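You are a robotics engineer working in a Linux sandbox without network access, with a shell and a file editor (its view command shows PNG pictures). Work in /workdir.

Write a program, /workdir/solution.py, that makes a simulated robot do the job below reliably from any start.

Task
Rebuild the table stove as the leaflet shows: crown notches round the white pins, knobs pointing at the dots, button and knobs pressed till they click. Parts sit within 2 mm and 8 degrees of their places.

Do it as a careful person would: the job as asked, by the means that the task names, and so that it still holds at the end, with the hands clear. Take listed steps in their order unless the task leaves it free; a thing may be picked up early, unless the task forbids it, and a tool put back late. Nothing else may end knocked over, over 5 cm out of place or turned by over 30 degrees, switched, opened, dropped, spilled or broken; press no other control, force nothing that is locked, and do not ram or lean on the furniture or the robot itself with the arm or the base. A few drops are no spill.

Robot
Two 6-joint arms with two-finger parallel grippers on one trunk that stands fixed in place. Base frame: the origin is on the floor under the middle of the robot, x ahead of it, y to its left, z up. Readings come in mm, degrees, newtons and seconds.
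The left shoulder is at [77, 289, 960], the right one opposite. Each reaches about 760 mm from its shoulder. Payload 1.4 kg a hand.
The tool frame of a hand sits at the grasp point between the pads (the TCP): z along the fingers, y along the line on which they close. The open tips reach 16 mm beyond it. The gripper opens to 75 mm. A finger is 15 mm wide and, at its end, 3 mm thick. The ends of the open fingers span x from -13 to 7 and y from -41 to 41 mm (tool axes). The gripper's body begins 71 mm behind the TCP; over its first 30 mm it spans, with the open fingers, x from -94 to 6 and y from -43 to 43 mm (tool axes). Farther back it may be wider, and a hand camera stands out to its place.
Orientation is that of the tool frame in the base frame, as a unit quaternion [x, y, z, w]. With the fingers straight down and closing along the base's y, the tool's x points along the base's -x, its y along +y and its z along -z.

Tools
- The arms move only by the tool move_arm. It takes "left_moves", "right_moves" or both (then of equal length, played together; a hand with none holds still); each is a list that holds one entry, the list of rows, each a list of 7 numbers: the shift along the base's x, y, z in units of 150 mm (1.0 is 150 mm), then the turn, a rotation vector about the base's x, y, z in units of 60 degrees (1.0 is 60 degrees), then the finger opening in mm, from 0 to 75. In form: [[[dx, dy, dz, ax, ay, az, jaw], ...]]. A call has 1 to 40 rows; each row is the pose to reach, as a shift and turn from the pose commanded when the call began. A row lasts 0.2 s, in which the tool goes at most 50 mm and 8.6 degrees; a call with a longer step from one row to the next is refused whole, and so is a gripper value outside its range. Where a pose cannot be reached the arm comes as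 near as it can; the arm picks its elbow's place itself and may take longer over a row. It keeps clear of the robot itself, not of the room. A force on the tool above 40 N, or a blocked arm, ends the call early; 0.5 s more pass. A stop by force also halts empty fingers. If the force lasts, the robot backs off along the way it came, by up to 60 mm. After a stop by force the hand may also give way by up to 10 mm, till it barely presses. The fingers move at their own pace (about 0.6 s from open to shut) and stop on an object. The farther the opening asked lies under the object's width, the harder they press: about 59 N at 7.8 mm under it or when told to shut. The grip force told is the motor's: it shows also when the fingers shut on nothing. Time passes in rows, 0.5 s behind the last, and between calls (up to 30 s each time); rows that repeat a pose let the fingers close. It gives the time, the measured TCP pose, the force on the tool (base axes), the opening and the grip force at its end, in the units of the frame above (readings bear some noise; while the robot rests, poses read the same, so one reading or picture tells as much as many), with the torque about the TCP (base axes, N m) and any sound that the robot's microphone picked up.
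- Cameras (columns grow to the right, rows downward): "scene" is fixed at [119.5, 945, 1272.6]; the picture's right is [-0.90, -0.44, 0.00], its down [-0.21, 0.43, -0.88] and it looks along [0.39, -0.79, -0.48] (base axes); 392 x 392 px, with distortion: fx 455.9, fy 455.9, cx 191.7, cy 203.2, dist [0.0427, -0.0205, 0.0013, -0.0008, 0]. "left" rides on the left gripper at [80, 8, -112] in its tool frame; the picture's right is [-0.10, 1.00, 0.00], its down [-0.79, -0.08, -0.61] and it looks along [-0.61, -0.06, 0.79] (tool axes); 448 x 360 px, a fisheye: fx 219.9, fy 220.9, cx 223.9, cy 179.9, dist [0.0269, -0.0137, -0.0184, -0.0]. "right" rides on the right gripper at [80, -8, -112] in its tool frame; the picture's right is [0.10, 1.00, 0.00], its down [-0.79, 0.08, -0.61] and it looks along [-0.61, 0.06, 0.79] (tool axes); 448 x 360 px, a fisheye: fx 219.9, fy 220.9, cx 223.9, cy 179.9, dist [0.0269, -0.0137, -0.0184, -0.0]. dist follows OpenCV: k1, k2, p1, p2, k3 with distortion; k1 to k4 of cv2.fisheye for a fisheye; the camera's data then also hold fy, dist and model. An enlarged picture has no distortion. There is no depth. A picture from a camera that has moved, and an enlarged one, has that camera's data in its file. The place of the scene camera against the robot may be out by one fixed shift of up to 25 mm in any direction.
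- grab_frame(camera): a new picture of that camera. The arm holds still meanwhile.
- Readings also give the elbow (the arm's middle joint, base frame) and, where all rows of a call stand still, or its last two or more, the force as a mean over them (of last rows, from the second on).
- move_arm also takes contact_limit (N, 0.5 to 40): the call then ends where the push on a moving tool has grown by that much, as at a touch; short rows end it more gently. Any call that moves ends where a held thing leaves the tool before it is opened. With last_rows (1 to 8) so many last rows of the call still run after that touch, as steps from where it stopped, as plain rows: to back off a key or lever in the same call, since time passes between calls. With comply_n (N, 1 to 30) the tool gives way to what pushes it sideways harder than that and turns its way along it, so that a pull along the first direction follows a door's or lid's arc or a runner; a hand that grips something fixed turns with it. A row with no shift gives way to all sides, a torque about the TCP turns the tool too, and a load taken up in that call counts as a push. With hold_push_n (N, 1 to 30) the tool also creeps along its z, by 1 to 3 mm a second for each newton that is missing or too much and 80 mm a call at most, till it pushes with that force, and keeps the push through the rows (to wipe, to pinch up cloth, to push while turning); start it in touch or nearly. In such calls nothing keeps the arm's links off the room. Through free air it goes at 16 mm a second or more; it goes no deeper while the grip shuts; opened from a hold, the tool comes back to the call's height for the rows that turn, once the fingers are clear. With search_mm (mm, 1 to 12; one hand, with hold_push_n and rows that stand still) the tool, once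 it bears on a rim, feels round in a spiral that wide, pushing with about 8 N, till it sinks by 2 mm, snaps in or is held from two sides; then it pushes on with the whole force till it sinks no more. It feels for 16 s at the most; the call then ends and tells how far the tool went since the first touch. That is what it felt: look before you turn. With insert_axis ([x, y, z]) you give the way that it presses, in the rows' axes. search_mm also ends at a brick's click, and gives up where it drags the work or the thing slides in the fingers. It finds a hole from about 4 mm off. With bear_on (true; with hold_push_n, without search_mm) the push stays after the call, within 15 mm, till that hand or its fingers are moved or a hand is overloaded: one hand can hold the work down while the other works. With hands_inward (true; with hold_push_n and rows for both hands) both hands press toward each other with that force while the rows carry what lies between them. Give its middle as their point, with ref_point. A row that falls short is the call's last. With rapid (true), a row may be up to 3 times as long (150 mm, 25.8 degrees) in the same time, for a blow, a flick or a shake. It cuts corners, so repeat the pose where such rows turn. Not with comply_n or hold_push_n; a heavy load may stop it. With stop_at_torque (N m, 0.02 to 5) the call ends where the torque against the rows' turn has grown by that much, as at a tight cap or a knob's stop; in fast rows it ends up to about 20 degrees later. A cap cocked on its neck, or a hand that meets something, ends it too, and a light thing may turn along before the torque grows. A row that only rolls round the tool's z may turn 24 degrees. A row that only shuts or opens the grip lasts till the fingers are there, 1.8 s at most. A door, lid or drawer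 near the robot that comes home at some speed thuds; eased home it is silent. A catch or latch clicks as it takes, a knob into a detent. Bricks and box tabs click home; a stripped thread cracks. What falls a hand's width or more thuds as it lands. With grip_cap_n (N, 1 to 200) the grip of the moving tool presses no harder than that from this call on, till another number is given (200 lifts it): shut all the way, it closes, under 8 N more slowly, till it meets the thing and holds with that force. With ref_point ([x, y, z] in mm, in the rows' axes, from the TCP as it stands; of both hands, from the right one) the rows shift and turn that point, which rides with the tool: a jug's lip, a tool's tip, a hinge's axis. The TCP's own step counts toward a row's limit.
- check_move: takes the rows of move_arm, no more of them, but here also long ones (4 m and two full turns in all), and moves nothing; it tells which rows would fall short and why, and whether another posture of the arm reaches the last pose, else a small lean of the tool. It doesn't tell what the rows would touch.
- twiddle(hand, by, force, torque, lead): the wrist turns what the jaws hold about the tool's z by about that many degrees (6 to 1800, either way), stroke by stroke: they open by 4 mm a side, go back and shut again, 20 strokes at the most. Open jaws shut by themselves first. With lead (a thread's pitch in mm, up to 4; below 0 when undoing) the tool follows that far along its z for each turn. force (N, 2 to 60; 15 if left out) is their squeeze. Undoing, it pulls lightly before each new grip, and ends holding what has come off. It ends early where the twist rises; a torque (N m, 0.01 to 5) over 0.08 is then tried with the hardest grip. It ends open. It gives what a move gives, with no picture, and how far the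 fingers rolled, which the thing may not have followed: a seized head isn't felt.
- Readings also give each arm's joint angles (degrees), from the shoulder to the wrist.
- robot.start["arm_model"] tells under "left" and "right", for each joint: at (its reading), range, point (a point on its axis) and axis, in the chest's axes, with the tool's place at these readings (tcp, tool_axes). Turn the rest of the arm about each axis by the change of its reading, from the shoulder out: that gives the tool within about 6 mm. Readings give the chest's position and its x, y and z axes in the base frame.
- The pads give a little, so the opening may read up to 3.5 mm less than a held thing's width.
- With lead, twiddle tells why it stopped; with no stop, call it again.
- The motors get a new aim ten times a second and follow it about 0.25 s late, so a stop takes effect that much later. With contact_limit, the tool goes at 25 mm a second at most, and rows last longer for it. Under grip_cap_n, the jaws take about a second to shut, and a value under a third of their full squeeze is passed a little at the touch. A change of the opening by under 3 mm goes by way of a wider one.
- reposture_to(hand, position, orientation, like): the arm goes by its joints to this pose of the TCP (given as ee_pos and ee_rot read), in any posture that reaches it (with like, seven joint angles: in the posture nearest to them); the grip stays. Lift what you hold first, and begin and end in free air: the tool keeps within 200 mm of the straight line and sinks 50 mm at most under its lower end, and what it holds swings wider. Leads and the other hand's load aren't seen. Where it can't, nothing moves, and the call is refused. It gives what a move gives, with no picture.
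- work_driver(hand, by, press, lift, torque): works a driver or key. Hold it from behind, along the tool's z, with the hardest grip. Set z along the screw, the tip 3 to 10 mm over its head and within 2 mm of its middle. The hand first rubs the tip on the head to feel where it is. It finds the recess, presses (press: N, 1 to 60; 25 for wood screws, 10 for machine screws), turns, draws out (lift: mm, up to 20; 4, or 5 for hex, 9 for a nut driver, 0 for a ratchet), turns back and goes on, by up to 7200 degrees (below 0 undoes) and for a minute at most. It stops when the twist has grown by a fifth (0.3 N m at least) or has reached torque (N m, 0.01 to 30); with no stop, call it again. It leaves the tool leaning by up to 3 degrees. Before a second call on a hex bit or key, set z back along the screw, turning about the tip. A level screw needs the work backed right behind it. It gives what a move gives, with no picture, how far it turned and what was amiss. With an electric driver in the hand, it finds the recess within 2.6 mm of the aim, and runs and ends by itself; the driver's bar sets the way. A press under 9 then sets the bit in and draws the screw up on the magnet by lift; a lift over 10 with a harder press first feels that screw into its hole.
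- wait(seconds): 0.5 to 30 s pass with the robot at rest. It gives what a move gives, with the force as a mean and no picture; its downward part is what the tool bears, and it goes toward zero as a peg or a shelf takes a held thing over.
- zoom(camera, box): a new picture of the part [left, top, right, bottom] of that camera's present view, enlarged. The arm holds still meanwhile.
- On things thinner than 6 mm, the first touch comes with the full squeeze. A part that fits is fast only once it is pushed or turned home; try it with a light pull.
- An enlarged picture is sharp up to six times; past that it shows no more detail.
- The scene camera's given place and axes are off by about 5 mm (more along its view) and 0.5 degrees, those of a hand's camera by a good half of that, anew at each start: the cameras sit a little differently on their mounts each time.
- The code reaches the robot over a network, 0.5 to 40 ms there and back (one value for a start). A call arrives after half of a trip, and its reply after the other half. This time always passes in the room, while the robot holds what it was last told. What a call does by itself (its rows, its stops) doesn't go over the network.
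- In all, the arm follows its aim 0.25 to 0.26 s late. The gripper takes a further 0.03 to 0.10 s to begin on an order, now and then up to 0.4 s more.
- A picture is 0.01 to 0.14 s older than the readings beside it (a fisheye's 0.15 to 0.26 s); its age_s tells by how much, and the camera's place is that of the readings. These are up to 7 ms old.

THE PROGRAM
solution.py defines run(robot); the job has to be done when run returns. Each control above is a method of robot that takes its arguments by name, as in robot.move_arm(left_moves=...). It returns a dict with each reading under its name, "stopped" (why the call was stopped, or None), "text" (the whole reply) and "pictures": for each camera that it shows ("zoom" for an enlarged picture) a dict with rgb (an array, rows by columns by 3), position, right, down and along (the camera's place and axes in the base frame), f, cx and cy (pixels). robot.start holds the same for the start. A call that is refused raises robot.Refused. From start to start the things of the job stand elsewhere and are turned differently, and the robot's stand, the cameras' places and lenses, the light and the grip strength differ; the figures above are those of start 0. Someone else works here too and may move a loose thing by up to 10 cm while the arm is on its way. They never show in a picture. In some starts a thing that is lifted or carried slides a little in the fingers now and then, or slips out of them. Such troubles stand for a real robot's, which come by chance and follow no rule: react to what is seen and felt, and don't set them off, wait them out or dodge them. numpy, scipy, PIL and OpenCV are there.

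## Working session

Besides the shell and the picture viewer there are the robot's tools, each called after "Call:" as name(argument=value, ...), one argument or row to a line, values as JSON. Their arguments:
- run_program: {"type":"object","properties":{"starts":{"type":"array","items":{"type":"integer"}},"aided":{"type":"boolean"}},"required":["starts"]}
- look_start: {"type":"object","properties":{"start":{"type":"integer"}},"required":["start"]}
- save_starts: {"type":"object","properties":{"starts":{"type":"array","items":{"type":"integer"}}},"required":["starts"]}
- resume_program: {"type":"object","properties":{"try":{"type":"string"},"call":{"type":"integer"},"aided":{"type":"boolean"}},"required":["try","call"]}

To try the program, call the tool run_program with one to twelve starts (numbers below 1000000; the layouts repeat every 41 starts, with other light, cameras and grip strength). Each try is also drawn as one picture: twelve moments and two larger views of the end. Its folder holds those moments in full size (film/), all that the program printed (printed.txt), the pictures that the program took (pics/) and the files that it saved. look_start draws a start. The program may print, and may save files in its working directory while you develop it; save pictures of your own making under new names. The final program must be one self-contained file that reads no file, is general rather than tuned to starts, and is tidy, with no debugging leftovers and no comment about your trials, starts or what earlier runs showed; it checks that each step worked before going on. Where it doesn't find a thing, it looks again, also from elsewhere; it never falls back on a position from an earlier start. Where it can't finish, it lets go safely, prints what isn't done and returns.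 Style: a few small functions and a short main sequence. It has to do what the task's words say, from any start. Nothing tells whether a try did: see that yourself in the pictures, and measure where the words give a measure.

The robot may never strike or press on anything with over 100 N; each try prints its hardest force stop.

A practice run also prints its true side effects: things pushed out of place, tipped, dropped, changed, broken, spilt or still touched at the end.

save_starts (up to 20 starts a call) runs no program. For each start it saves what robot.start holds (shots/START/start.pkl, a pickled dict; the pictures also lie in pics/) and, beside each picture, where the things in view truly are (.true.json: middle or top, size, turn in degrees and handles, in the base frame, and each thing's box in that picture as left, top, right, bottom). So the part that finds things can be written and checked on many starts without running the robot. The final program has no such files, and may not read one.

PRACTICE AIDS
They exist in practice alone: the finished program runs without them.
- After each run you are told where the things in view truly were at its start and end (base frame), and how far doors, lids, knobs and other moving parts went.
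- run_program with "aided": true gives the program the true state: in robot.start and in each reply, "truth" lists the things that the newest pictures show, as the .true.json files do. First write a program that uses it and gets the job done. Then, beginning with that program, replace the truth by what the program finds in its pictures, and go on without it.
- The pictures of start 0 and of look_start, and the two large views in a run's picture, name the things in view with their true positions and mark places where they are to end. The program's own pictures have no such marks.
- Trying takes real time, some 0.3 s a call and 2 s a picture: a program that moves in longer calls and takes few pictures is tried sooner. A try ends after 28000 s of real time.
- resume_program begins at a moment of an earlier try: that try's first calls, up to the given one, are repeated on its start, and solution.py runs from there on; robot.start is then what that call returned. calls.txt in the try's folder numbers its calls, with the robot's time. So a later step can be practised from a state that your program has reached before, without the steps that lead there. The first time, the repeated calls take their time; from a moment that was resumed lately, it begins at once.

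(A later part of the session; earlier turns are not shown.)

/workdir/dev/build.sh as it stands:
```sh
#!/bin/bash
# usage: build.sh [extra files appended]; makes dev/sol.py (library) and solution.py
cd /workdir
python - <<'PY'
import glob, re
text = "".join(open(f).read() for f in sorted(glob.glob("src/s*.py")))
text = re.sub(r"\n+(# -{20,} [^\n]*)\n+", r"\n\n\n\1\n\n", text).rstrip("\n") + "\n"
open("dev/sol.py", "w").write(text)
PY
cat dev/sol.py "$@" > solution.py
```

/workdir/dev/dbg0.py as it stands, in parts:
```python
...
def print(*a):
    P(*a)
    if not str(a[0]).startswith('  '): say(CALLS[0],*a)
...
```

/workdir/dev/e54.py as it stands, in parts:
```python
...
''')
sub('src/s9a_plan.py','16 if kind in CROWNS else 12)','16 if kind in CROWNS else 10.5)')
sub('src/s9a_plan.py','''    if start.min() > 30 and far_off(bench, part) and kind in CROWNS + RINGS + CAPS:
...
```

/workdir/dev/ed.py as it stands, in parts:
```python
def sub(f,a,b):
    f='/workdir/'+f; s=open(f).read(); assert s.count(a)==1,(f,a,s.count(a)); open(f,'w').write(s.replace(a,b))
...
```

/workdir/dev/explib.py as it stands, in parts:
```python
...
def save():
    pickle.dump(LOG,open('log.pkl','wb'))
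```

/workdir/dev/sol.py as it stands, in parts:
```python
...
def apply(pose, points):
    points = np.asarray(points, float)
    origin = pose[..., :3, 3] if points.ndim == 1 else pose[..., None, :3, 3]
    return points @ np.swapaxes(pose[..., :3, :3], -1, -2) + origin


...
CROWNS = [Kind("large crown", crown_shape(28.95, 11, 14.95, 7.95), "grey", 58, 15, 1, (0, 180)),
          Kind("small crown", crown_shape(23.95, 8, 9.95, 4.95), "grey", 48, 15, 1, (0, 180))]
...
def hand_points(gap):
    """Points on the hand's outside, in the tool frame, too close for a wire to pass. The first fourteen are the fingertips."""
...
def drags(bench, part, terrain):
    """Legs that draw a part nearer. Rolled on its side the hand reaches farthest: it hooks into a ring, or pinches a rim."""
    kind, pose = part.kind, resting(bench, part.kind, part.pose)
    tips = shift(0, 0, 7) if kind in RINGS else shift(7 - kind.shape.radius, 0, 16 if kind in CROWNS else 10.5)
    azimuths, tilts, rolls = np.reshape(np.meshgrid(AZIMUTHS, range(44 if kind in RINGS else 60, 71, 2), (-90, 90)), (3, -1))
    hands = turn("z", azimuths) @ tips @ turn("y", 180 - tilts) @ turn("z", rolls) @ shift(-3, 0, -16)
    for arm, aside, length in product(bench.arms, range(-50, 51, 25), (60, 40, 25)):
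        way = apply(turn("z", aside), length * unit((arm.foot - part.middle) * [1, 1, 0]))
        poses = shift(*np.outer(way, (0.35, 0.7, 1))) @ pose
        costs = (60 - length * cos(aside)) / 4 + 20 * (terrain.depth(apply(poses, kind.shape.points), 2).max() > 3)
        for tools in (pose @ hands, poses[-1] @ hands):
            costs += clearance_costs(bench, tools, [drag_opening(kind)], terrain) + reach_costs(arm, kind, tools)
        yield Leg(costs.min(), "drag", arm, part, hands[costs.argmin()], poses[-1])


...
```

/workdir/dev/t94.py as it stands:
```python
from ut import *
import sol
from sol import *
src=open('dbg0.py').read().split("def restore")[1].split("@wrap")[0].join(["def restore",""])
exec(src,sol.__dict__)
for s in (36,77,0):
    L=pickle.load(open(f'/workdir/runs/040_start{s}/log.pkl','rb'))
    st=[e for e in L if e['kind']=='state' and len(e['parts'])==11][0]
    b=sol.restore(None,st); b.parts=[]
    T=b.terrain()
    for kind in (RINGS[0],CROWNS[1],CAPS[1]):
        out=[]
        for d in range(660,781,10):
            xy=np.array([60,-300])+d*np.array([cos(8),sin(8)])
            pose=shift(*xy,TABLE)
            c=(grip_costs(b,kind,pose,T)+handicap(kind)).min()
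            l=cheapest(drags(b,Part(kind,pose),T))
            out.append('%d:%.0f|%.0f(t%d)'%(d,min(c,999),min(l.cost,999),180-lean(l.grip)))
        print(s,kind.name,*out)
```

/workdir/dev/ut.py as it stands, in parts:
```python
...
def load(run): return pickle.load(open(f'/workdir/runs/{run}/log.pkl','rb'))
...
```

Call:
run_program(
  starts=[1032,1051,276,0],
)

```text
start 1032: the program ran to its end; ended at 656 s after 373 calls; force stops 0; side effects: none; picture: runs/045_start1032/film.png
truly, at the start (base frame, mm): table stove middle [504.0, 177.0, 784.0], turned -92.0 degrees; large burner crown middle [559.0, -89.0, 761.0], turned 39.0 degrees; large flame ring middle [677.0, -112.0, 745.0], turned 33.0 degrees; large stove cap middle [304.0, 19.0, 746.0], turned -139.0 degrees; stove pan support middle [590.0, 540.0, 771.0], turned 36.0 degrees; small burner crown middle [504.0, -364.0, 753.0], turned -162.0 degrees; small flame ring middle [723.0, -181.0, 745.0], turned 57.0 degrees; small stove cap middle [304.0, -208.0, 747.0], turned -155.0 degrees; stove pan support middle [385.0, 575.0, 771.0], turned -154.0 degrees; stove knob middle [304.0, -57.0, 755.0], turned 11.0 degrees; stove knob middle [399.0, -157.0, 758.0], turned -53.0 degrees; spark button middle [535.0, -295.0, 748.0], turned -38.0 degrees; burner board middle [460.0, -145.0, 747.0], turned -90.0 degrees; support board middle [473.0, 480.0, 744.0], turned -90.0 degrees
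truly, at the end (base frame, mm): table stove middle [504.0, 177.0, 784.0], turned -92.0 degrees; large burner crown middle [524.0, 264.0, 817.0], turned -92.0 degrees; large flame ring middle [525.0, 263.0, 830.0], turned -75.0 degrees; large stove cap middle [304.0, 19.0, 746.0], turned -139.0 degrees; stove pan support middle [590.0, 540.0, 771.0], turned 36.0 degrees; small burner crown middle [519.0, 88.0, 817.0], turned -92.0 degrees; small flame ring middle [519.0, 89.0, 830.0], turned -91.0 degrees; small stove cap middle [304.0, -208.0, 747.0], turned -155.0 degrees; stove pan support middle [385.0, 575.0, 771.0], turned -154.0 degrees; stove knob middle [304.0, -57.0, 755.0], turned 11.0 degrees; stove knob middle [399.0, -157.0, 758.0], turned -53.0 degrees; spark button middle [535.0, -295.0, 748.0], turned -38.0 degrees; support board middle [473.0, 480.0, 744.0], turned -90.0 degrees; burner board middle [460.0, -145.0, 747.0], turned -90.0 degrees
373 The stove is rebuilt.
373 END calls 373 pics 107 real 690 cpu 53

start 1051: the program ran to its end; ended at 547 s after 307 calls; force stops 0; side effects: none; picture: runs/045_start1051/film.png
truly, at the start (base frame, mm): table stove middle [485.0, 130.0, 784.0], turned -90.0 degrees; large burner crown middle [535.0, -122.0, 761.0], turned 0.0 degrees; large flame ring middle [301.0, -296.0, 750.0], turned -164.0 degrees; large stove cap middle [457.0, -103.0, 760.0], turned -167.0 degrees; stove pan support middle [526.0, 416.0, 775.0], turned 104.0 degrees; small burner crown middle [723.0, -340.0, 753.0], turned 130.0 degrees; small flame ring middle [317.0, -85.0, 751.0], turned -17.0 degrees; small stove cap middle [643.0, -280.0, 746.0], turned 91.0 degrees; stove pan support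 middle [332.0, 525.0, 771.0], turned 45.0 degrees; stove knob middle [395.0, -124.0, 758.0], turned -175.0 degrees; stove knob middle [372.0, -299.0, 758.0], turned -77.0 degrees; spark button middle [336.0, -354.0, 748.0], turned -61.0 degrees; burner board middle [460.0, -195.0, 747.0], turned -90.0 degrees; support board middle [463.0, 440.0, 744.0], turned -92.0 degrees
truly, at the end (base frame, mm): table stove middle [485.0, 130.0, 784.0], turned -90.0 degrees; large burner crown middle [503.0, 218.0, 817.0], turned -90.0 degrees; large flame ring middle [301.0, -296.0, 750.0], turned -164.0 degrees; large stove cap middle [457.0, -103.0, 760.0], turned -167.0 degrees; stove pan support middle [526.0, 416.0, 775.0], turned 104.0 degrees; small burner crown middle [503.0, 42.0, 817.0], turned -90.0 degrees; small flame ring middle [317.0, -85.0, 751.0], turned -17.0 degrees; small stove cap middle [643.0, -280.0, 746.0], turned 91.0 degrees; stove pan support middle [332.0, 525.0, 771.0], turned 45.0 degrees; stove knob middle [395.0, -124.0, 758.0], turned -175.0 degrees; stove knob middle [372.0, -299.0, 758.0], turned -77.0 degrees; spark button middle [336.0, -354.0, 748.0], turned -61.0 degrees; burner board middle [460.0, -195.0, 747.0], turned -90.0 degrees; support board middle [463.0, 440.0, 744.0], turned -92.0 degrees
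115 DRAG small crown lean 0 right cost 13.1 tilt 60 [ 715. -345.  749.] -> [ 800. -353.]
217 DRAG small crown lean 1 right cost 11.6 tilt 60 [ 800. -352.  746.] -> [ 736. -346.]
307 The stove is rebuilt.
307 END calls 307 pics 91 real 573 cpu 48

start 276: the program ran to its end; ended at 928 s after 545 calls; force stops 0; side effects: none; picture: runs/045_start276/film.png
truly, at the start (base frame, mm): table stove middle [509.0, 237.0, 784.0], turned 86.0 degrees; large burner crown middle [541.0, -25.0, 761.0], turned -30.0 degrees; large flame ring middle [552.0, -106.0, 753.0], turned -117.0 degrees; large stove cap middle [354.0, -183.0, 750.0], turned 119.0 degrees; stove pan support middle [658.0, 576.0, 771.0], turned 169.0 degrees; small burner crown middle [562.0, -183.0, 761.0], turned -53.0 degrees; small flame ring middle [326.0, -69.0, 745.0], turned -18.0 degrees; small stove cap middle [708.0, -80.0, 746.0], turned -132.0 degrees; stove pan support middle [470.0, 618.0, 771.0], turned 9.0 degrees; stove knob middle [464.0, 12.0, 758.0], turned -132.0 degrees; stove knob middle [462.0, -107.0, 758.0], turned -26.0 degrees; spark button middle [465.0, -164.0, 756.0], turned 173.0 degrees; burner board middle [510.0, -95.0, 747.0], turned -90.0 degrees
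truly, at the end (base frame, mm): table stove middle [509.0, 237.0, 784.0], turned 86.0 degrees; large burner crown middle [485.0, 150.0, 817.0], turned 86.0 degrees; large flame ring middle [484.0, 151.0, 830.0], turned 77.0 degrees; large stove cap middle [484.0, 150.0, 836.0], turned -54.0 degrees; stove pan support middle [658.0, 576.0, 771.0], turned 169.0 degrees; small burner crown middle [496.0, 327.0, 817.0], turned 86.0 degrees; small flame ring middle [496.0, 327.0, 830.0], turned -124.0 degrees; small stove cap middle [496.0, 328.0, 836.0], turned -158.0 degrees; stove pan support middle [470.0, 618.0, 771.0], turned 9.0 degrees; stove knob middle [464.0, 12.0, 758.0], turned -133.0 degrees; stove knob middle [462.0, -107.0, 758.0], turned -26.0 degrees; spark button middle [465.0, -164.0, 756.0], turned 173.0 degrees; support board middle [496.0, 545.0, 744.0], turned -87.0 degrees
118 DRAG small cap lean 1 right cost 46.7 tilt 60 [709. -78. 740.] -> [763. -62.]
197 Trying again: the large crown is not where it lay
392 DRAG small cap lean 1 right cost 47.5 tilt 60 [764. -61. 740.] -> [707. -80.]
545 The stove is rebuilt.
545 END calls 545 pics 157 real 950 cpu 68

start 0: the program ran to its end; ended at 854 s after 500 calls; force stops 0; side effects: none; picture: runs/045_start0/film.png
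truly, at the start (base frame, mm): table stove middle [561.0, 148.0, 784.0], turned -90.0 degrees; large burner crown middle [660.0, -123.0, 761.0], turned 60.0 degrees; large flame ring middle [397.0, -249.0, 750.0], turned -180.0 degrees; large stove cap middle [578.0, -338.0, 746.0], turned 42.0 degrees; stove pan support middle [670.0, 468.0, 771.0], turned -28.0 degrees; small burner crown middle [660.0, -270.0, 761.0], turned -160.0 degrees; small flame ring middle [411.0, -311.0, 750.0], turned -135.0 degrees; small stove cap middle [747.0, -171.0, 746.0], turned 129.0 degrees; stove pan support middle [459.0, 513.0, 771.0], turned 162.0 degrees; stove knob middle [489.0, -94.0, 758.0], turned 75.0 degrees; stove knob middle [375.0, -112.0, 750.0], turned 27.0 degrees; spark button middle [504.0, -220.0, 756.0], turned -169.0 degrees; burner board middle [560.0, -195.0, 747.0], turned -90.0 degrees
truly, at the end (base frame, mm): table stove middle [561.0, 148.0, 784.0], turned -90.0 degrees; large burner crown middle [579.0, 236.0, 817.0], turned -90.0 degrees; large flame ring middle [580.0, 236.0, 830.0], turned -11.0 degrees; large stove cap middle [580.0, 236.0, 836.0], turned 22.0 degrees; stove pan support middle [670.0, 468.0, 771.0], turned -28.0 degrees; small burner crown middle [579.0, 60.0, 817.0], turned -90.0 degrees; small flame ring middle [579.0, 59.0, 830.0], turned -23.0 degrees; small stove cap middle [579.0, 59.0, 836.0], turned 29.0 degrees; stove pan support middle [459.0, 513.0, 771.0], turned 162.0 degrees; stove knob middle [556.0, -167.0, 758.0], turned 66.0 degrees; stove knob middle [375.0, -112.0, 750.0], turned 27.0 degrees; spark button middle [504.0, -220.0, 756.0], turned -169.0 degrees; support board middle [544.0, 430.0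, 744.0], turned -90.0 degrees
111 skip small cap 85.78620272869009
500 The stove is rebuilt.
500 END calls 500 pics 136 real 904 cpu 59
```

```bash
cd /workdir; grep -h "LEG\|Trying\|DRAG" runs/045_start0/all.txt | cut -c1-130; echo; grep -h "knob" runs/040_start0/all.txt | grep "LEG\|Trying" | cut -c1-130;  echo; grep -h "LEG\|Trying\|DRAG" runs/045_start1032/all.txt | cut -c1-130; cd dev; python - <<'E'
from ed import *
sub('src/s9a_plan.py','16 if kind in CROWNS else 10.5)','16 if kind in CROWNS else 11.2)')
E
cd ..; dev/build.sh; cd dev; python t94.py | grep cap; python - <<'E'
from ut import *
from sol import *
M=pickle.load(open('/workdir/runs/045_start0/moves.pkl','rb'))
k=np.array([489,-94,760.])
r=sorted((round(norm(apply(m['tool'],hand_points(m['gap']))-k,axis=1).min()),m['call'],m['stack'][-2]) for m in M)[:5]; print('nearest hand to knob',r)
E
```

```text
 111  244 LEG stop small crown right cost 12.6 tilt 35 off 0 [ 659. -270.  748.] -> [480.   0. 802.]
 133  283 LEG seat small crown left cost 5.1 tilt 25 off 0 [480.  -0. 800.] -> [579.  59. 804.]
 164  324 LEG stop large crown right cost 10.6 tilt 40 off 0 [ 658. -124.  748.] -> [480. 100. 802.]
 183  361 LEG seat large crown left cost 1.6 tilt 20 off 0 [481. 102. 802.] -> [579. 235. 804.]
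 228  425 LEG stop small flame ring right cost 9.3 tilt 5 off 0 [ 413. -313.  744.] -> [ 440. -120.  748.]
 254  473 LEG seat small flame ring left cost 5.9 tilt 30 off 0 [ 439. -120.  746.] -> [579.  59. 825.]
 308  531 LEG stop large flame ring right cost 5.6 tilt 15 off 0 [ 399. -252.  743.] -> [480.   0. 802.]
 334  573 LEG seat large flame ring left cost 2.2 tilt 20 off 0 [481.   1. 801.] -> [579. 235. 825.]
 369  634 LEG stop small cap right cost 29.8 tilt 52 off 0 [ 745. -173.  740.] -> [480. 100. 802.]
 391  675 LEG seat small cap left cost 5.9 tilt 30 off 0 [481. 103. 801.] -> [579.  59. 831.]
 431  738 LEG stop large cap right cost 8.2 tilt 20 off 0 [ 575. -342.  740.] -> [480.  20. 802.]
 453  779 LEG seat large cap left cost 3.1 tilt 15 off 0 [481.  20. 801.] -> [579. 235. 831.]

 541  888 LEG seat knob left cost 1.7 tilt 10 off 0 [ 374. -113.  740.] -> [465.  58. 803.]
 657 1062 LEG stop knob right cost 4.4 tilt 5 off 0 [488. -94. 748.] -> [420. -60. 740.]
 678 1098 LEG seat knob left cost 0.5 tilt 5 off 0 [419. -59. 739.] -> [465. 234. 803.]

 102  224 LEG stop large crown right cost 5.5 tilt 25 off 0 [555. -88. 748.] -> [360. -80. 748.]
 129  280 LEG seat large crown left cost 0.8 tilt 10 off 0 [359. -81. 746.] -> [522. 266. 804.]
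 164  331 LEG stop small crown right cost 4.5 tilt 5 off 0 [ 501. -368.  740.] -> [320. 140. 740.]
 185  372 LEG seat small crown left cost 1.0 tilt 15 off 0 [319. 140. 740.] -> [518.  91. 804.]
 218  420 LEG stop large flame ring right cost 10.0 tilt 40 off 0 [ 669. -110.  740.] -> [420. 140. 802.]
 242  464 LEG seat large flame ring left cost 0.4 tilt 10 off 0 [421. 140. 800.] -> [522. 266. 825.]
 284  526 LEG stop small flame ring right cost 14.4 tilt 50 off 0 [ 716. -183.  740.] -> [400. 220. 802.]
 287  537 LEG stop small flame ring right cost 14.5 tilt 50 off 0 [ 721. -177.  733.] -> [400. 220. 802.]
 308  573 LEG seat small flame ring left cost 0.9 tilt 15 off 0 [401. 220. 801.] -> [518.  91. 825.]
36 small cap 660:5|10(t60) 670:6|10(t60) 680:7|10(t60) 690:11|10(t60) 700:21|10(t60) 710:50|10(t60) 720:999|10(t60) 730:999|10(t60) 740:999|10(t60) 750:999|11(t60) 760:999|13(t60) 770:999|999(t60) 780:999|999(t60)
77 small cap 660:6|10(t60) 670:7|11(t60) 680:12|11(t60) 690:22|11(t60) 700:52|10(t60) 710:999|10(t60) 720:999|10(t60) 730:999|11(t60) 740:999|11(t60) 750:999|27(t61) 760:999|999(t60) 770:999|999(t60) 780:999|999(t60)
0 small cap 660:10|11(t60) 670:6|999(t60) 680:6|999(t61) 690:8|999(t60) 700:20|55(t60) 710:67|51(t60) 720:999|36(t60) 730:999|33(t60) 740:999|31(t60) 750:999|54(t60) 760:999|33(t60) 770:999|999(t60) 780:999|999(t60)
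nearest hand to knob [(38, 267, 'lower'), (39, 265, 'lower'), (39, 266, 'lower'), (39, 268, 'lower'), (40, 252, 'set_down')]
```

View /workdir/runs/045_start0/film.png

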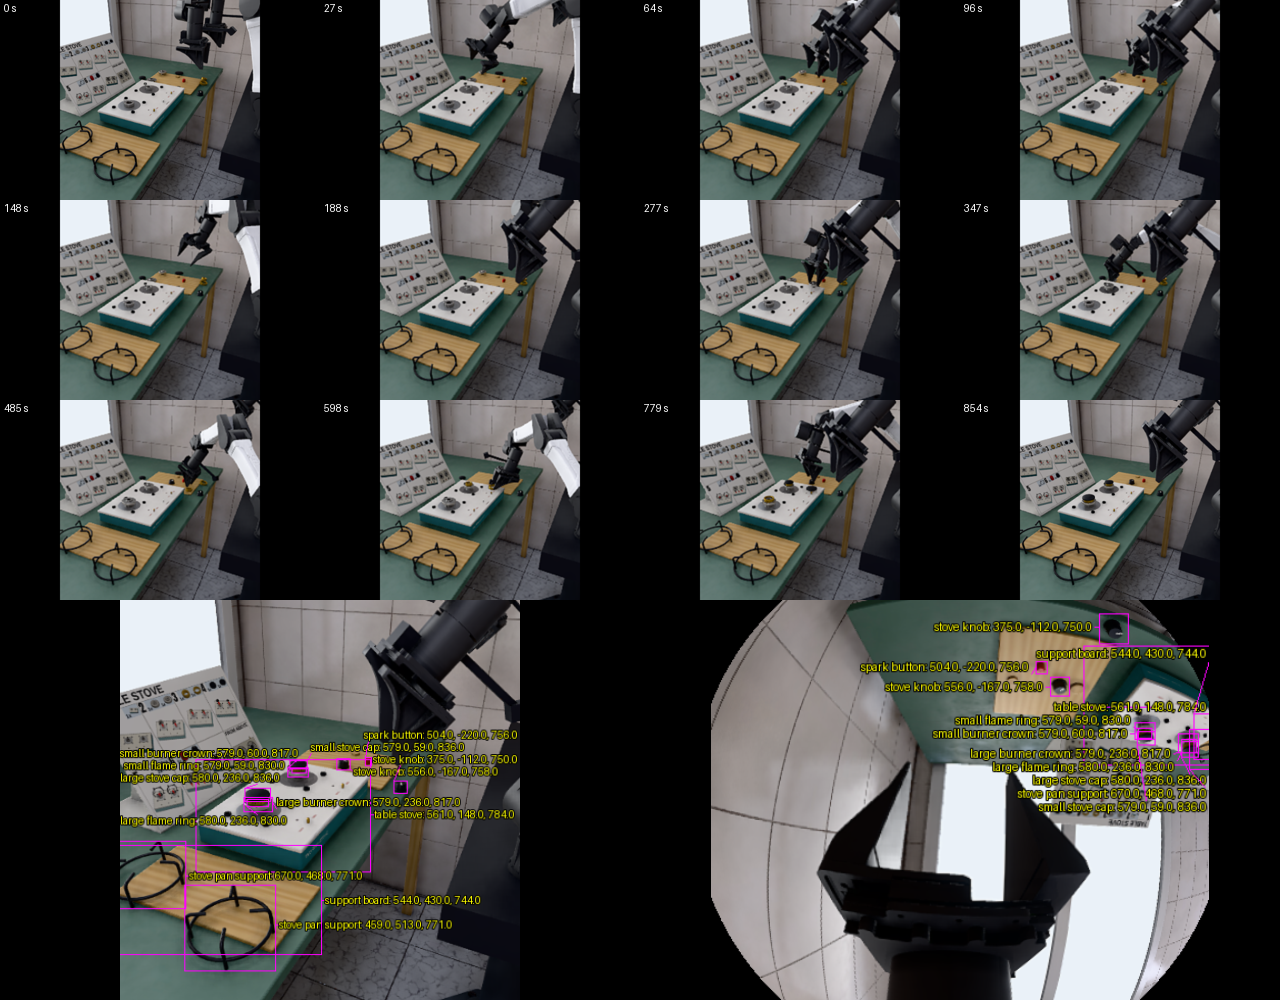

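```bash
cd /workdir; dev/build.sh; python dev/lint.py solution.py | grep -v "unused local"; diff dev/clean_040.py solution.py; cp solution.py dev/clean_046.py; rm -rf dev/src_046; cp -r src dev/src_046
```

```text
unused globals ['run', 'stove_shape']
stored only set()
max line 141 lines 1993
1297c1297
<     area = (x > bench.home[0] - 260) & (y < 730) & (np.hypot(x - 60, abs(y) - 300) < 750)
---
>     area = (x > bench.home[0] - 260) & (y < 730) & (np.hypot(x - 60, abs(y) - 300) < (750 if middle is None else 780))
1353c1353
<     """One move of a part: to its "seat", to a "stop" where it can be gripped better, or to "turn" it over there."""
---
>     """One move of a part: to its "seat", to a "stop" where it can be gripped better, to "turn" it over, or to "drag" it near."""
1362a1363,1366
>     @property
>     def opening(self):
>         return drag_opening(self.part.kind) if self.way == "drag" else opening(self.part.kind)
> 
1388a1393,1396
> def drag_opening(kind):
>     return 0 if kind in RINGS else 20
> 
> 
1488a1497,1515
> def drags(bench, part, terrain):
>     """Legs that draw a part nearer. Rolled on its side the hand reaches farthest: it hooks into a ring, or pinches a rim."""
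>     kind, pose = part.kind, resting(bench, part.kind, part.pose)
>     tips = shift(0, 0, 7) if kind in RINGS else shift(7 - kind.shape.radius, 0, 16 if kind in CROWNS else 11.2)
>     azimuths, tilts, rolls = np.reshape(np.meshgrid(AZIMUTHS, range(44 if kind in RINGS else 60, 71, 2), (-90, 90)), (3, -1))
>     hands = turn("z", azimuths) @ tips @ turn("y", 180 - tilts) @ turn("z", rolls) @ shift(-3, 0, -16)
>     for arm, aside, length in product(bench.arms, range(-50, 51, 25), (60, 40, 25)):
>         way = apply(turn("z", aside), length * unit((arm.foot - part.middle) * [1, 1, 0]))
>         poses = shift(*np.outer(way, (0.35, 0.7, 1))) @ pose
>         costs = (60 - length * cos(aside)) / 4 + 20 * (terrain.depth(apply(poses, kind.shape.points), 2).max() > 3)
>         for tools in (pose @ hands, poses[-1] @ hands):
>             costs += clearance_costs(bench, tools, [drag_opening(kind)], terrain) + reach_costs(arm, kind, tools)
>         yield Leg(costs.min(), "drag", arm, part, hands[costs.argmin()], poses[-1])
> 
> 
> def far_off(bench, part):
>     return all(norm((part.middle - arm.foot)[:2]) > 680 for arm in bench.arms)
> 
> 
1496a1524,1527
>     if kind in CROWNS + RINGS + CAPS and far_off(bench, part):
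>         nearer = cheapest(drags(bench, part, terrain))
>         if nearer.cost + 10 < start.min():
>             return nearer
1697c1728
<     arm.set_jaw(max(opening(part.kind), arm.gap + 8 * (arm.jaw == 0)), 2)
---
>     arm.set_jaw(max(leg.opening, arm.gap + 8 * (arm.jaw == 0)), 2)
1718c1749
<     arm.jaw, ahead = opening(part.kind), hidden_by_base(part, over(hover(part.kind)))
---
>     arm.jaw, ahead = leg.opening, hidden_by_base(part, over(hover(part.kind)))
1748a1780,1791
> def drag(bench, leg):
>     """Takes hold of the part before the fingers and draws it over the table. Afterwards it has to be looked for anew."""
>     arm, part = leg.arm, leg.part
>     lower(arm, part.pose @ leg.grip)
>     arm.set_jaw(0)
>     for tool in shift(*np.outer((leg.goal - part.pose)[:2, 3], (0.2, 0.6, 1)), -1) @ arm.tool:
>         arm.slide(tool, 4)
>     part.pose = leg.goal
>     let_go(leg, hover(part.kind))
>     bench.forget(part)
> 
> 
1884a1928,1929
>         if leg.way == "drag":
>             return drag(bench, leg)
```

Call:
run_program(
  starts=[2050,2052,2055,2057,2061,2064,2067,2071,2074,2077,2080,2086],
)

```text
start 2050: the program ran to its end; ended at 1178 s after 723 calls; force stops 0; side effects: none; picture: runs/046_start2050/film.png
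truly, at the start (base frame, mm): table stove middle [561.0, 148.0, 784.0], turned -90.0 degrees; large burner crown middle [660.0, -123.0, 761.0], turned 60.0 degrees; large flame ring middle [397.0, -249.0, 750.0], turned -180.0 degrees; large stove cap middle [578.0, -338.0, 746.0], turned 42.0 degrees; stove pan support middle [670.0, 468.0, 771.0], turned -28.0 degrees; small burner crown middle [660.0, -270.0, 761.0], turned -160.0 degrees; small flame ring middle [411.0, -311.0, 750.0], turned -135.0 degrees; small stove cap middle [747.0, -171.0, 746.0], turned 129.0 degrees; stove pan support middle [459.0, 513.0, 771.0], turned 162.0 degrees; stove knob middle [489.0, -94.0, 758.0], turned 75.0 degrees; stove knob middle [375.0, -112.0, 750.0], turned 27.0 degrees; spark button middle [504.0, -220.0, 756.0], turned -169.0 degrees; burner board middle [560.0, -195.0, 747.0], turned -90.0 degrees
truly, at the end (base frame, mm): table stove middle [561.0, 148.0, 784.0], turned -90.0 degrees; large burner crown middle [579.0, 236.0, 817.0], turned -90.0 degrees; large flame ring middle [579.0, 236.0, 830.0], turned 140.0 degrees; large stove cap middle [579.0, 236.0, 836.0], turned 12.0 degrees; stove pan support middle [579.0, 236.0, 829.0], turned -90.0 degrees; small burner crown middle [579.0, 60.0, 817.0], turned -90.0 degrees; small flame ring middle [579.0, 59.0, 830.0], turned -44.0 degrees; small stove cap middle [579.0, 59.0, 836.0], turned 180.0 degrees; stove pan support middle [579.0, 60.0, 829.0], turned 90.0 degrees; stove knob middle [464.0, 236.0, 813.0], turned -90.0 degrees; stove knob middle [464.0, 60.0, 813.0], turned -90.0 degrees; spark button middle [464.0, 148.0, 811.0], turned -117.0 degrees; support board middle [544.0, 430.0, 744.0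], turned -90.0 degrees
The stove is rebuilt.

start 2052: the program ran to its end; ended at 1185 s after 790 calls; force stops 0; side effects: none; picture: runs/046_start2052/film.png
truly, at the start (base frame, mm): table stove middle [501.0, 240.0, 784.0], turned -90.0 degrees; large burner crown middle [596.0, -16.0, 761.0], turned -3.0 degrees; large flame ring middle [707.0, -170.0, 745.0], turned -131.0 degrees; large stove cap middle [527.0, -261.0, 746.0], turned 41.0 degrees; stove pan support middle [591.0, 599.0, 771.0], turned 25.0 degrees; small burner crown middle [562.0, -115.0, 761.0], turned 73.0 degrees; small flame ring middle [485.0, -187.0, 753.0], turned -28.0 degrees; small stove cap middle [288.0, 27.0, 746.0], turned 89.0 degrees; stove pan support middle [303.0, 534.0, 770.0], turned -71.0 degrees; stove knob middle [304.0, -42.0, 755.0], turned 56.0 degrees; stove knob middle [327.0, -95.0, 758.0], turned -72.0 degrees; spark button middle [309.0, -263.0, 748.0], turned 173.0 degrees; burner board middle [460.0, -95.0, 747.0], turned -90.0 degrees
truly, at the end (base frame, mm): table stove middle [501.0, 240.0, 784.0], turned -90.0 degrees; large burner crown middle [520.0, 327.0, 817.0], turned -90.0 degrees; large flame ring middle [520.0, 327.0, 830.0], turned 99.0 degrees; large stove cap middle [520.0, 327.0, 836.0], turned 141.0 degrees; stove pan support middle [520.0, 151.0, 829.0], turned -90.0 degrees; small burner crown middle [519.0, 151.0, 817.0], turned -90.0 degrees; small flame ring middle [519.0, 151.0, 830.0], turned 172.0 degrees; small stove cap middle [520.0, 150.0, 836.0], turned 54.0 degrees; stove pan support middle [519.0, 328.0, 829.0], turned -90.0 degrees; stove knob middle [404.0, 152.0, 813.0], turned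 -90.0 degrees; stove knob middle [404.0, 328.0, 813.0], turned -92.0 degrees; spark button middle [404.0, 240.0, 811.0], turned -86.0 degrees; support board middle [446.0, 530.0, 744.0], turned -90.0 degrees; burner board middle [460.0, -95.0, 747.0], turned -90.0 degrees
Trying again: the small cap is not where it lay
The stove is rebuilt.

start 2055: the program ran to its end; ended at 897 s after 587 calls; force stops 0; side effects: none; picture: runs/046_start2055/film.png
truly, at the start (base frame, mm): table stove middle [384.0, 242.0, 784.0], turned -90.0 degrees; large burner crown middle [481.0, -1.0, 761.0], turned -82.0 degrees; large flame ring middle [420.0, -100.0, 753.0], turned -1.0 degrees; large stove cap middle [212.0, 145.0, 746.0], turned -91.0 degrees; stove pan support middle [435.0, 601.0, 771.0], turned -180.0 degrees; small burner crown middle [493.0, -197.0, 761.0], turned -144.0 degrees; small flame ring middle [379.0, 16.0, 753.0], turned -22.0 degrees; small stove cap middle [205.0, -109.0, 747.0], turned -13.0 degrees; stove pan support middle [245.0, 548.0, 775.0], turned -96.0 degrees; stove knob middle [300.0, -31.0, 758.0], turned 59.0 degrees; stove knob middle [261.0, -92.0, 758.0], turned 168.0 degrees; spark button middle [335.0, -252.0, 748.0], turned 15.0 degrees; burner board middle [361.0, -92.0, 747.0], turned -92.0 degrees; support board middle [347.0, 546.0, 744.0], turned -97.0 degrees; stove leaflet middle [656.0, 220.0, 873.0], turned -87.0 degrees
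truly, at the end (base frame, mm): table stove middle [384.0, 242.0, 784.0], turned -90.0 degrees; large burner crown middle [401.0, 330.0, 817.0], turned -90.0 degrees; large flame ring middle [402.0, 330.0, 830.0], turned -96.0 degrees; large stove cap middle [402.0, 329.0, 836.0], turned -2.0 degrees; stove pan support middle [402.0, 329.0, 829.0], turned 90.0 degrees; small burner crown middle [401.0, 154.0, 817.0], turned -90.0 degrees; small flame ring middle [401.0, 154.0, 830.0], turned -7.0 degrees; small stove cap middle [402.0, 155.0, 836.0], turned 41.0 degrees; stove pan support middle [402.0, 153.0, 829.0], turned -180.0 degrees; stove knob middle [287.0, 154.0, 813.0], turned -91.0 degrees; stove knob middle [287.0, 330.0, 813.0], turned -90.0 degrees; spark button middle [287.0, 242.0, 811.0], turned 143.0 degrees; support board middle [347.0, 546.0, 744.0], turned -97.0 degrees; burner board middle [361.0, -92.0, 747.0], turned -92.0 degrees
The stove is rebuilt.

start 2057: the program ran to its end; ended at 1157 s after 764 calls; force stops 0; side effects: none; picture: runs/046_start2057/film.png
truly, at the start (base frame, mm): table stove middle [504.0, 177.0, 784.0], turned -92.0 degrees; large burner crown middle [559.0, -89.0, 761.0], turned 39.0 degrees; large flame ring middle [676.0, -112.0, 745.0], turned 33.0 degrees; large stove cap middle [304.0, 19.0, 746.0], turned -139.0 degrees; stove pan support middle [591.0, 540.0, 771.0], turned 36.0 degrees; small burner crown middle [504.0, -364.0, 753.0], turned -162.0 degrees; small flame ring middle [723.0, -181.0, 745.0], turned 57.0 degrees; small stove cap middle [304.0, -208.0, 747.0], turned -155.0 degrees; stove pan support middle [385.0, 575.0, 771.0], turned -154.0 degrees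; stove knob middle [304.0, -57.0, 755.0], turned 11.0 degrees; stove knob middle [399.0, -157.0, 758.0], turned -53.0 degrees; spark button middle [535.0, -296.0, 748.0], turned -38.0 degrees; burner board middle [460.0, -145.0, 747.0], turned -90.0 degrees
truly, at the end (base frame, mm): table stove middle [504.0, 177.0, 784.0], turned -92.0 degrees; large burner crown middle [525.0, 265.0, 817.0], turned -92.0 degrees; large flame ring middle [525.0, 265.0, 830.0], turned 84.0 degrees; large stove cap middle [526.0, 265.0, 836.0], turned -154.0 degrees; stove pan support middle [519.0, 88.0, 829.0], turned -2.0 degrees; small burner crown middle [519.0, 88.0, 817.0], turned -92.0 degrees; small flame ring middle [519.0, 88.0, 830.0], turned -110.0 degrees; small stove cap middle [520.0, 88.0, 836.0], turned -2.0 degrees; stove pan support middle [525.0, 264.0, 829.0], turned 88.0 degrees; stove knob middle [410.0, 268.0, 813.0], turned -93.0 degrees; stove knob middle [404.0, 92.0, 813.0], turned -91.0 degrees; spark button middle [407.0, 180.0, 811.0], turned 145.0 degrees; support board middle [473.0, 480.0, 744.0], turned -90.0 degrees; burner board middle [460.0, -146.0, 747.0], turned -90.0 degrees
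The stove is rebuilt.

start 2061: the program ran to its end; ended at 1049 s after 690 calls; force stops 0; side effects: none; picture: runs/046_start2061/film.png
truly, at the start (base frame, mm): table stove middle [435.0, 230.0, 784.0], turned -90.0 degrees; large burner crown middle [482.0, 5.0, 761.0], turned -84.0 degrees; large flame ring middle [455.0, -277.0, 745.0], turned -134.0 degrees; large stove cap middle [253.0, 157.0, 746.0], turned -13.0 degrees; stove pan support middle [562.0, 558.0, 771.0], turned 80.0 degrees; small burner crown middle [505.0, -133.0, 761.0], turned -45.0 degrees; small flame ring middle [610.0, -78.0, 745.0], turned 81.0 degrees; small stove cap middle [402.0, -44.0, 759.0], turned 173.0 degrees; stove pan support middle [320.0, 530.0, 775.0], turned 35.0 degrees; stove knob middle [330.0, -63.0, 758.0], turned 91.0 degrees; stove knob middle [284.0, -94.0, 758.0], turned 18.0 degrees; spark button middle [288.0, -257.0, 748.0], turned -110.0 degrees; support board middle [415.0, 522.0, 744.0], turned -90.0 degrees; stove leaflet middle [682.0, 185.0, 873.0], turned -90.0 degrees; burner board middle [410.0, -95.0, 747.0], turned -90.0 degrees
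truly, at the end (base frame, mm): table stove middle [435.0, 230.0, 784.0], turned -90.0 degrees; large burner crown middle [453.0, 318.0, 817.0], turned -90.0 degrees; large flame ring middle [454.0, 317.0, 830.0], turned -13.0 degrees; large stove cap middle [454.0, 317.0, 836.0], turned -169.0 degrees; stove pan support middle [453.0, 141.0, 829.0], turned 0.0 degrees; small burner crown middle [453.0, 142.0, 817.0], turned -91.0 degrees; small flame ring middle [454.0, 142.0, 830.0], turned -109.0 degrees; small stove cap middle [454.0, 143.0, 836.0], turned -10.0 degrees; stove pan support middle [453.0, 317.0, 829.0], turned 90.0 degrees; stove knob middle [338.0, 142.0, 813.0], turned -91.0 degrees; stove knob middle [338.0, 318.0, 813.0], turned -90.0 degrees; spark button middle [338.0, 230.0, 811.0], turned 50.0 degrees; support board middle [415.0, 522.0, 744.0], turned -90.0 degrees; burner board middle [410.0, -95.0, 747.0], turned -90.0 degrees
The stove is rebuilt.

start 2064: the program ran to its end; ended at 1079 s after 703 calls; force stops 0; side effects: none; picture: runs/046_start2064/film.png
truly, at the start (base frame, mm): table stove middle [443.0, 187.0, 784.0], turned -92.0 degrees; large burner crown middle [567.0, -59.0, 753.0], turned -18.0 degrees; large flame ring middle [280.0, -340.0, 745.0], turned 47.0 degrees; large stove cap middle [237.0, -230.0, 746.0], turned -14.0 degrees; stove pan support middle [516.0, 538.0, 775.0], turned -117.0 degrees; small burner crown middle [735.0, -151.0, 753.0], turned -164.0 degrees; small flame ring middle [268.0, 25.0, 745.0], turned 99.0 degrees; small stove cap middle [467.0, -265.0, 747.0], turned 26.0 degrees; stove pan support middle [286.0, 575.0, 771.0], turned 82.0 degrees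; stove knob middle [362.0, -66.0, 758.0], turned -80.0 degrees; stove knob middle [349.0, -136.0, 758.0], turned -117.0 degrees; spark button middle [407.0, -299.0, 748.0], turned 46.0 degrees; burner board middle [410.0, -145.0, 747.0], turned -90.0 degrees; support board middle [414.0, 485.0, 744.0], turned -92.0 degrees
truly, at the end (base frame, mm): table stove middle [443.0, 187.0, 784.0], turned -92.0 degrees; large burner crown middle [463.0, 274.0, 817.0], turned -92.0 degrees; large flame ring middle [463.0, 274.0, 830.0], turned 89.0 degrees; large stove cap middle [463.0, 273.0, 836.0], turned 88.0 degrees; stove pan support middle [458.0, 98.0, 829.0], turned 178.0 degrees; small burner crown middle [458.0, 98.0, 817.0], turned -92.0 degrees; small flame ring middle [459.0, 98.0, 830.0], turned 65.0 degrees; small stove cap middle [459.0, 98.0, 836.0], turned -89.0 degrees; stove pan support middle [464.0, 274.0, 829.0], turned -92.0 degrees; stove knob middle [348.0, 278.0, 813.0], turned -91.0 degrees; stove knob middle [343.0, 102.0, 813.0], turned -91.0 degrees; spark button middle [346.0, 190.0, 811.0], turned -63.0 degrees; support board middle [414.0, 485.0, 744.0], turned -92.0 degrees; burner board middle [410.0, -145.0, 747.0], turned -90.0 degrees
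The stove is rebuilt.

start 2067: the program ran to its end; ended at 1001 s after 653 calls; force stops 0; side effects: none; picture: runs/046_start2067/film.png
truly, at the start (base frame, mm): table stove middle [485.0, 130.0, 784.0], turned -90.0 degrees; large burner crown middle [559.0, -144.0, 761.0], turned 98.0 degrees; large flame ring middle [305.0, -29.0, 745.0], turned -137.0 degrees; large stove cap middle [307.0, -232.0, 751.0], turned 92.0 degrees; stove pan support middle [594.0, 510.0, 771.0], turned 47.0 degrees; small burner crown middle [584.0, -273.0, 761.0], turned -106.0 degrees; small flame ring middle [544.0, -381.0, 745.0], turned -87.0 degrees; small stove cap middle [476.0, -233.0, 754.0], turned 171.0 degrees; stove pan support middle [369.0, 512.0, 771.0], turned -13.0 degrees; stove knob middle [397.0, -121.0, 758.0], turned -56.0 degrees; stove knob middle [279.0, -163.0, 750.0], turned -20.0 degrees; spark button middle [379.0, -300.0, 756.0], turned -60.0 degrees; burner board middle [460.0, -195.0, 747.0], turned -90.0 degrees
truly, at the end (base frame, mm): table stove middle [485.0, 130.0, 784.0], turned -90.0 degrees; large burner crown middle [503.0, 218.0, 817.0], turned -90.0 degrees; large flame ring middle [504.0, 217.0, 830.0], turned -133.0 degrees; large stove cap middle [503.0, 217.0, 836.0], turned -97.0 degrees; stove pan support middle [504.0, 42.0, 829.0], turned 0.0 degrees; small burner crown middle [503.0, 42.0, 817.0], turned -91.0 degrees; small flame ring middle [504.0, 42.0, 830.0], turned 179.0 degrees; small stove cap middle [504.0, 42.0, 836.0], turned 21.0 degrees; stove pan support middle [504.0, 218.0, 829.0], turned -90.0 degrees; stove knob middle [388.0, 42.0, 813.0], turned -91.0 degrees;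 stove knob middle [388.0, 218.0, 813.0], turned -90.0 degrees; spark button middle [388.0, 130.0, 811.0], turned -76.0 degrees; support board middle [451.0, 432.0, 744.0], turned -92.0 degrees; burner board middle [460.0, -195.0, 747.0], turned -90.0 degrees
The stove is rebuilt.

start 2071: the program ran to its end; ended at 1246 s after 800 calls; force stops 0; side effects: none; picture: runs/046_start2071/film.png
truly, at the start (base frame, mm): table stove middle [488.0, 78.0, 784.0], turned -87.0 degrees; large burner crown middle [574.0, -167.0, 761.0], turned -7.0 degrees; large flame ring middle [592.0, -259.0, 753.0], turned 86.0 degrees; large stove cap middle [411.0, -173.0, 754.0], turned 111.0 degrees; stove pan support middle [557.0, 424.0, 775.0], turned -81.0 degrees; small burner crown middle [540.0, -414.0, 753.0], turned -62.0 degrees; small flame ring middle [698.0, -360.0, 745.0], turned -38.0 degrees; small stove cap middle [285.0, -156.0, 746.0], turned 0.0 degrees; stove pan support middle [329.0, 450.0, 771.0], turned -34.0 degrees; stove knob middle [298.0, -226.0, 750.0], turned -156.0 degrees; stove knob middle [294.0, -323.0, 750.0], turned 51.0 degrees; spark button middle [411.0, -382.0, 748.0], turned -53.0 degrees; burner board middle [460.0, -245.0, 747.0], turned -90.0 degrees
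truly, at the end (base frame, mm): table stove middle [488.0, 78.0, 784.0], turned -87.0 degrees; large burner crown middle [502.0, 167.0, 817.0], turned -85.0 degrees; large flame ring middle [502.0, 167.0, 830.0], turned -57.0 degrees; large stove cap middle [503.0, 167.0, 836.0], turned 118.0 degrees; stove pan support middle [501.0, 166.0, 829.0], turned -177.0 degrees; small burner crown middle [509.0, -9.0, 817.0], turned -87.0 degrees; small flame ring middle [509.0, -9.0, 830.0], turned -30.0 degrees; small stove cap middle [508.0, -9.0, 836.0], turned 85.0 degrees; stove pan support middle [510.0, -10.0, 829.0], turned -177.0 degrees; stove knob middle [395.0, -15.0, 813.0], turned -87.0 degrees; stove knob middle [387.0, 161.0, 813.0], turned -90.0 degrees; spark button middle [391.0, 73.0, 811.0], turned -158.0 degrees; support board middle [447.0, 381.0, 744.0], turned -90.0 degrees; burner board middle [460.0, -245.0, 747.0], turned -90.0 degrees
The stove is rebuilt.

start 2074: the program ran to its end; ended at 1181 s after 740 calls; force stops 0; side effects: none; picture: runs/046_start2074/film.png
truly, at the start (base frame, mm): table stove middle [578.0, 193.0, 784.0], turned -91.0 degrees; large flame ring middle [709.0, -147.0, 753.0], turned 73.0 degrees; large stove cap middle [396.0, -2.0, 746.0], turned -79.0 degrees; stove pan support middle [625.0, 533.0, 775.0], turned 160.0 degrees; small burner crown middle [730.0, -268.0, 753.0], turned -141.0 degrees; small flame ring middle [541.0, -196.0, 753.0], turned -49.0 degrees; small stove cap middle [535.0, -279.0, 746.0], turned -63.0 degrees; stove pan support middle [433.0, 494.0, 771.0], turned -76.0 degrees; stove knob middle [445.0, -153.0, 758.0], turned 2.0 degrees; stove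 knob middle [418.0, -197.0, 758.0], turned -167.0 degrees; spark button middle [426.0, -297.0, 748.0], turned -26.0 degrees
truly, at the end (base frame, mm): table stove middle [578.0, 193.0, 784.0], turned -91.0 degrees; large burner crown middle [597.0, 281.0, 817.0], turned -92.0 degrees; large flame ring middle [598.0, 281.0, 830.0], turned -119.0 degrees; large stove cap middle [598.0, 282.0, 836.0], turned -44.0 degrees; stove pan support middle [595.0, 104.0, 829.0], turned 89.0 degrees; small burner crown middle [594.0, 105.0, 817.0], turned -90.0 degrees; small flame ring middle [595.0, 105.0, 830.0], turned 164.0 degrees; small stove cap middle [596.0, 104.0, 836.0], turned 168.0 degrees; stove pan support middle [598.0, 280.0, 829.0], turned -91.0 degrees; stove knob middle [479.0, 107.0, 813.0], turned -91.0 degrees; stove knob middle [482.0, 283.0, 813.0], turned -92.0 degrees; spark button middle [481.0, 195.0, 811.0], turned 66.0 degrees
The stove is rebuilt.

start 2077: the program ran to its end; ended at 1143 s after 733 calls; force stops 0; side effects: none; picture: runs/046_start2077/film.png
truly, at the start (base frame, mm): table stove middle [429.0, 181.0, 784.0], turned -88.0 degrees; large burner crown middle [567.0, -80.0, 753.0], turned -99.0 degrees; large flame ring middle [452.0, -85.0, 753.0], turned 64.0 degrees; large stove cap middle [379.0, -147.0, 754.0], turned -107.0 degrees; stove pan support middle [595.0, 546.0, 771.0], turned 84.0 degrees; small burner crown middle [493.0, -328.0, 753.0], turned -102.0 degrees; small flame ring middle [284.0, -263.0, 751.0], turned -37.0 degrees; small stove cap middle [255.0, -156.0, 747.0], turned -63.0 degrees; stove pan support middle [290.0, 512.0, 771.0], turned 99.0 degrees; stove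 knob middle [390.0, -13.0, 754.0], turned -87.0 degrees; stove knob middle [336.0, -209.0, 758.0], turned 90.0 degrees; spark button middle [338.0, -326.0, 748.0], turned -41.0 degrees; burner board middle [410.0, -145.0, 747.0], turned -90.0 degrees
truly, at the end (base frame, mm): table stove middle [429.0, 181.0, 784.0], turned -88.0 degrees; large burner crown middle [444.0, 270.0, 817.0], turned -88.0 degrees; large flame ring middle [444.0, 270.0, 830.0], turned 109.0 degrees; large stove cap middle [445.0, 270.0, 836.0], turned -121.0 degrees; stove pan support middle [445.0, 269.0, 829.0], turned 92.0 degrees; small burner crown middle [450.0, 94.0, 817.0], turned -88.0 degrees; small flame ring middle [450.0, 94.0, 830.0], turned 67.0 degrees; small stove cap middle [449.0, 93.0, 836.0], turned 152.0 degrees; stove pan support middle [450.0, 93.0, 829.0], turned 92.0 degrees; stove knob middle [330.0, 266.0, 813.0], turned -88.0 degrees; stove knob middle [335.0, 90.0, 813.0], turned -88.0 degrees; spark button middle [333.0, 178.0, 811.0], turned -45.0 degrees; support board middle [427.0, 500.0, 744.0], turned -85.0 degrees; burner board middle [410.0, -145.0, 747.0], turned -90.0 degrees
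Trying again: the fingers missed the pan support
The stove is rebuilt.

start 2080: the program ran to its end; ended at 1254 s after 774 calls; force stops 0; side effects: none; picture: runs/046_start2080/film.png
truly, at the start (base frame, mm): table stove middle [509.0, 237.0, 784.0], turned 86.0 degrees; large burner crown middle [541.0, -25.0, 761.0], turned -30.0 degrees; large flame ring middle [552.0, -106.0, 753.0], turned -117.0 degrees; large stove cap middle [354.0, -183.0, 750.0], turned 119.0 degrees; stove pan support middle [658.0, 576.0, 771.0], turned 169.0 degrees; small burner crown middle [562.0, -183.0, 761.0], turned -53.0 degrees; small flame ring middle [326.0, -69.0, 745.0], turned -18.0 degrees; small stove cap middle [708.0, -80.0, 746.0], turned -132.0 degrees; stove pan support middle [470.0, 618.0, 771.0], turned 9.0 degrees; stove knob middle [464.0, 12.0, 758.0], turned -132.0 degrees; stove knob middle [462.0, -107.0, 758.0], turned -26.0 degrees; spark button middle [465.0, -164.0, 756.0], turned 173.0 degrees; burner board middle [510.0, -95.0, 747.0], turned -90.0 degrees; support board middle [496.0, 545.0, 744.0], turned -87.0 degrees
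truly, at the end (base frame, mm): table stove middle [509.0, 237.0, 784.0], turned 86.0 degrees; large burner crown middle [485.0, 151.0, 817.0], turned 86.0 degrees; large flame ring middle [485.0, 152.0, 830.0], turned 77.0 degrees; large stove cap middle [485.0, 152.0, 836.0], turned 94.0 degrees; stove pan support middle [485.0, 151.0, 829.0], turned -4.0 degrees; small burner crown middle [497.0, 327.0, 817.0], turned 86.0 degrees; small flame ring middle [497.0, 327.0, 830.0], turned -124.0 degrees; small stove cap middle [497.0, 327.0, 836.0], turned -160.0 degrees; stove pan support middle [497.0, 327.0, 829.0], turned -4.0 degrees; stove knob middle [600.0, 143.0, 813.0], turned 89.0 degrees; stove knob middle [611.0, 319.0, 813.0], turned 87.0 degrees; spark button middle [605.0, 231.0, 811.0], turned -135.0 degrees; support board middle [496.0, 545.0, 744.0], turned -87.0 degrees
Trying again: the small crown is not where it lay
The stove is rebuilt.

start 2086: the program ran to its end; ended at 1052 s after 666 calls; force stops 0; side effects: none; picture: runs/046_start2086/film.png
truly, at the start (base frame, mm): table stove middle [401.0, 181.0, 784.0], turned -85.0 degrees; large burner crown middle [535.0, -119.0, 761.0], turned -67.0 degrees; large flame ring middle [711.0, -120.0, 745.0], turned -89.0 degrees; large stove cap middle [478.0, -303.0, 746.0], turned 49.0 degrees; stove pan support middle [507.0, 495.0, 775.0], turned 88.0 degrees; small burner crown middle [510.0, -220.0, 761.0], turned -160.0 degrees; small flame ring middle [285.0, -281.0, 745.0], turned -29.0 degrees; small stove cap middle [427.0, -146.0, 754.0], turned 61.0 degrees; stove pan support middle [272.0, 505.0, 775.0], turned -27.0 degrees; stove knob middle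 [335.0, -80.0, 758.0], turned -127.0 degrees; stove knob middle [309.0, -200.0, 758.0], turned 116.0 degrees; spark button middle [365.0, -288.0, 748.0], turned 125.0 degrees; burner board middle [410.0, -145.0, 747.0], turned -90.0 degrees
truly, at the end (base frame, mm): table stove middle [401.0, 181.0, 784.0], turned -85.0 degrees; large burner crown middle [411.0, 270.0, 817.0], turned -85.0 degrees; large flame ring middle [411.0, 270.0, 830.0], turned -6.0 degrees; large stove cap middle [411.0, 270.0, 836.0], turned 45.0 degrees; stove pan support middle [411.0, 270.0, 829.0], turned 5.0 degrees; small burner crown middle [427.0, 95.0, 817.0], turned -84.0 degrees; small flame ring middle [428.0, 95.0, 830.0], turned -154.0 degrees; small stove cap middle [428.0, 96.0, 836.0], turned 76.0 degrees; stove pan support middle [428.0, 94.0, 829.0], turned -175.0 degrees; stove knob middle [313.0, 84.0, 813.0], turned -85.0 degrees; stove knob middle [296.0, 259.0, 813.0], turned -85.0 degrees; spark button middle [304.0, 172.0, 811.0], turned 150.0 degrees; support board middle [396.0, 495.0, 744.0], turned -90.0 degrees; burner board middle [410.0, -145.0, 747.0], turned -90.0 degrees
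Trying again: the large cap is not where it lay
Trying again: the part slipped out of the fingers
The stove is rebuilt.
```

```bash
cd /workdir; cmp solution.py runs/046_start2086/solution.py && echo same; grep -c "open(\|pickle\|truth" solution.py; python - <<'E'
import glob
from PIL import Image
out=Image.new('RGB',(4*340,3*340))
for i,d in enumerate(sorted(glob.glob('runs/046_start*'))):
    f=sorted(glob.glob(d+'/pics/*.png'))[-1]
    out.paste(Image.open(f).convert('RGB').resize((340,340)),(i%4*340,i//4*340))
out.save('dev/final_046.png')
E
```

```text
same
0
```

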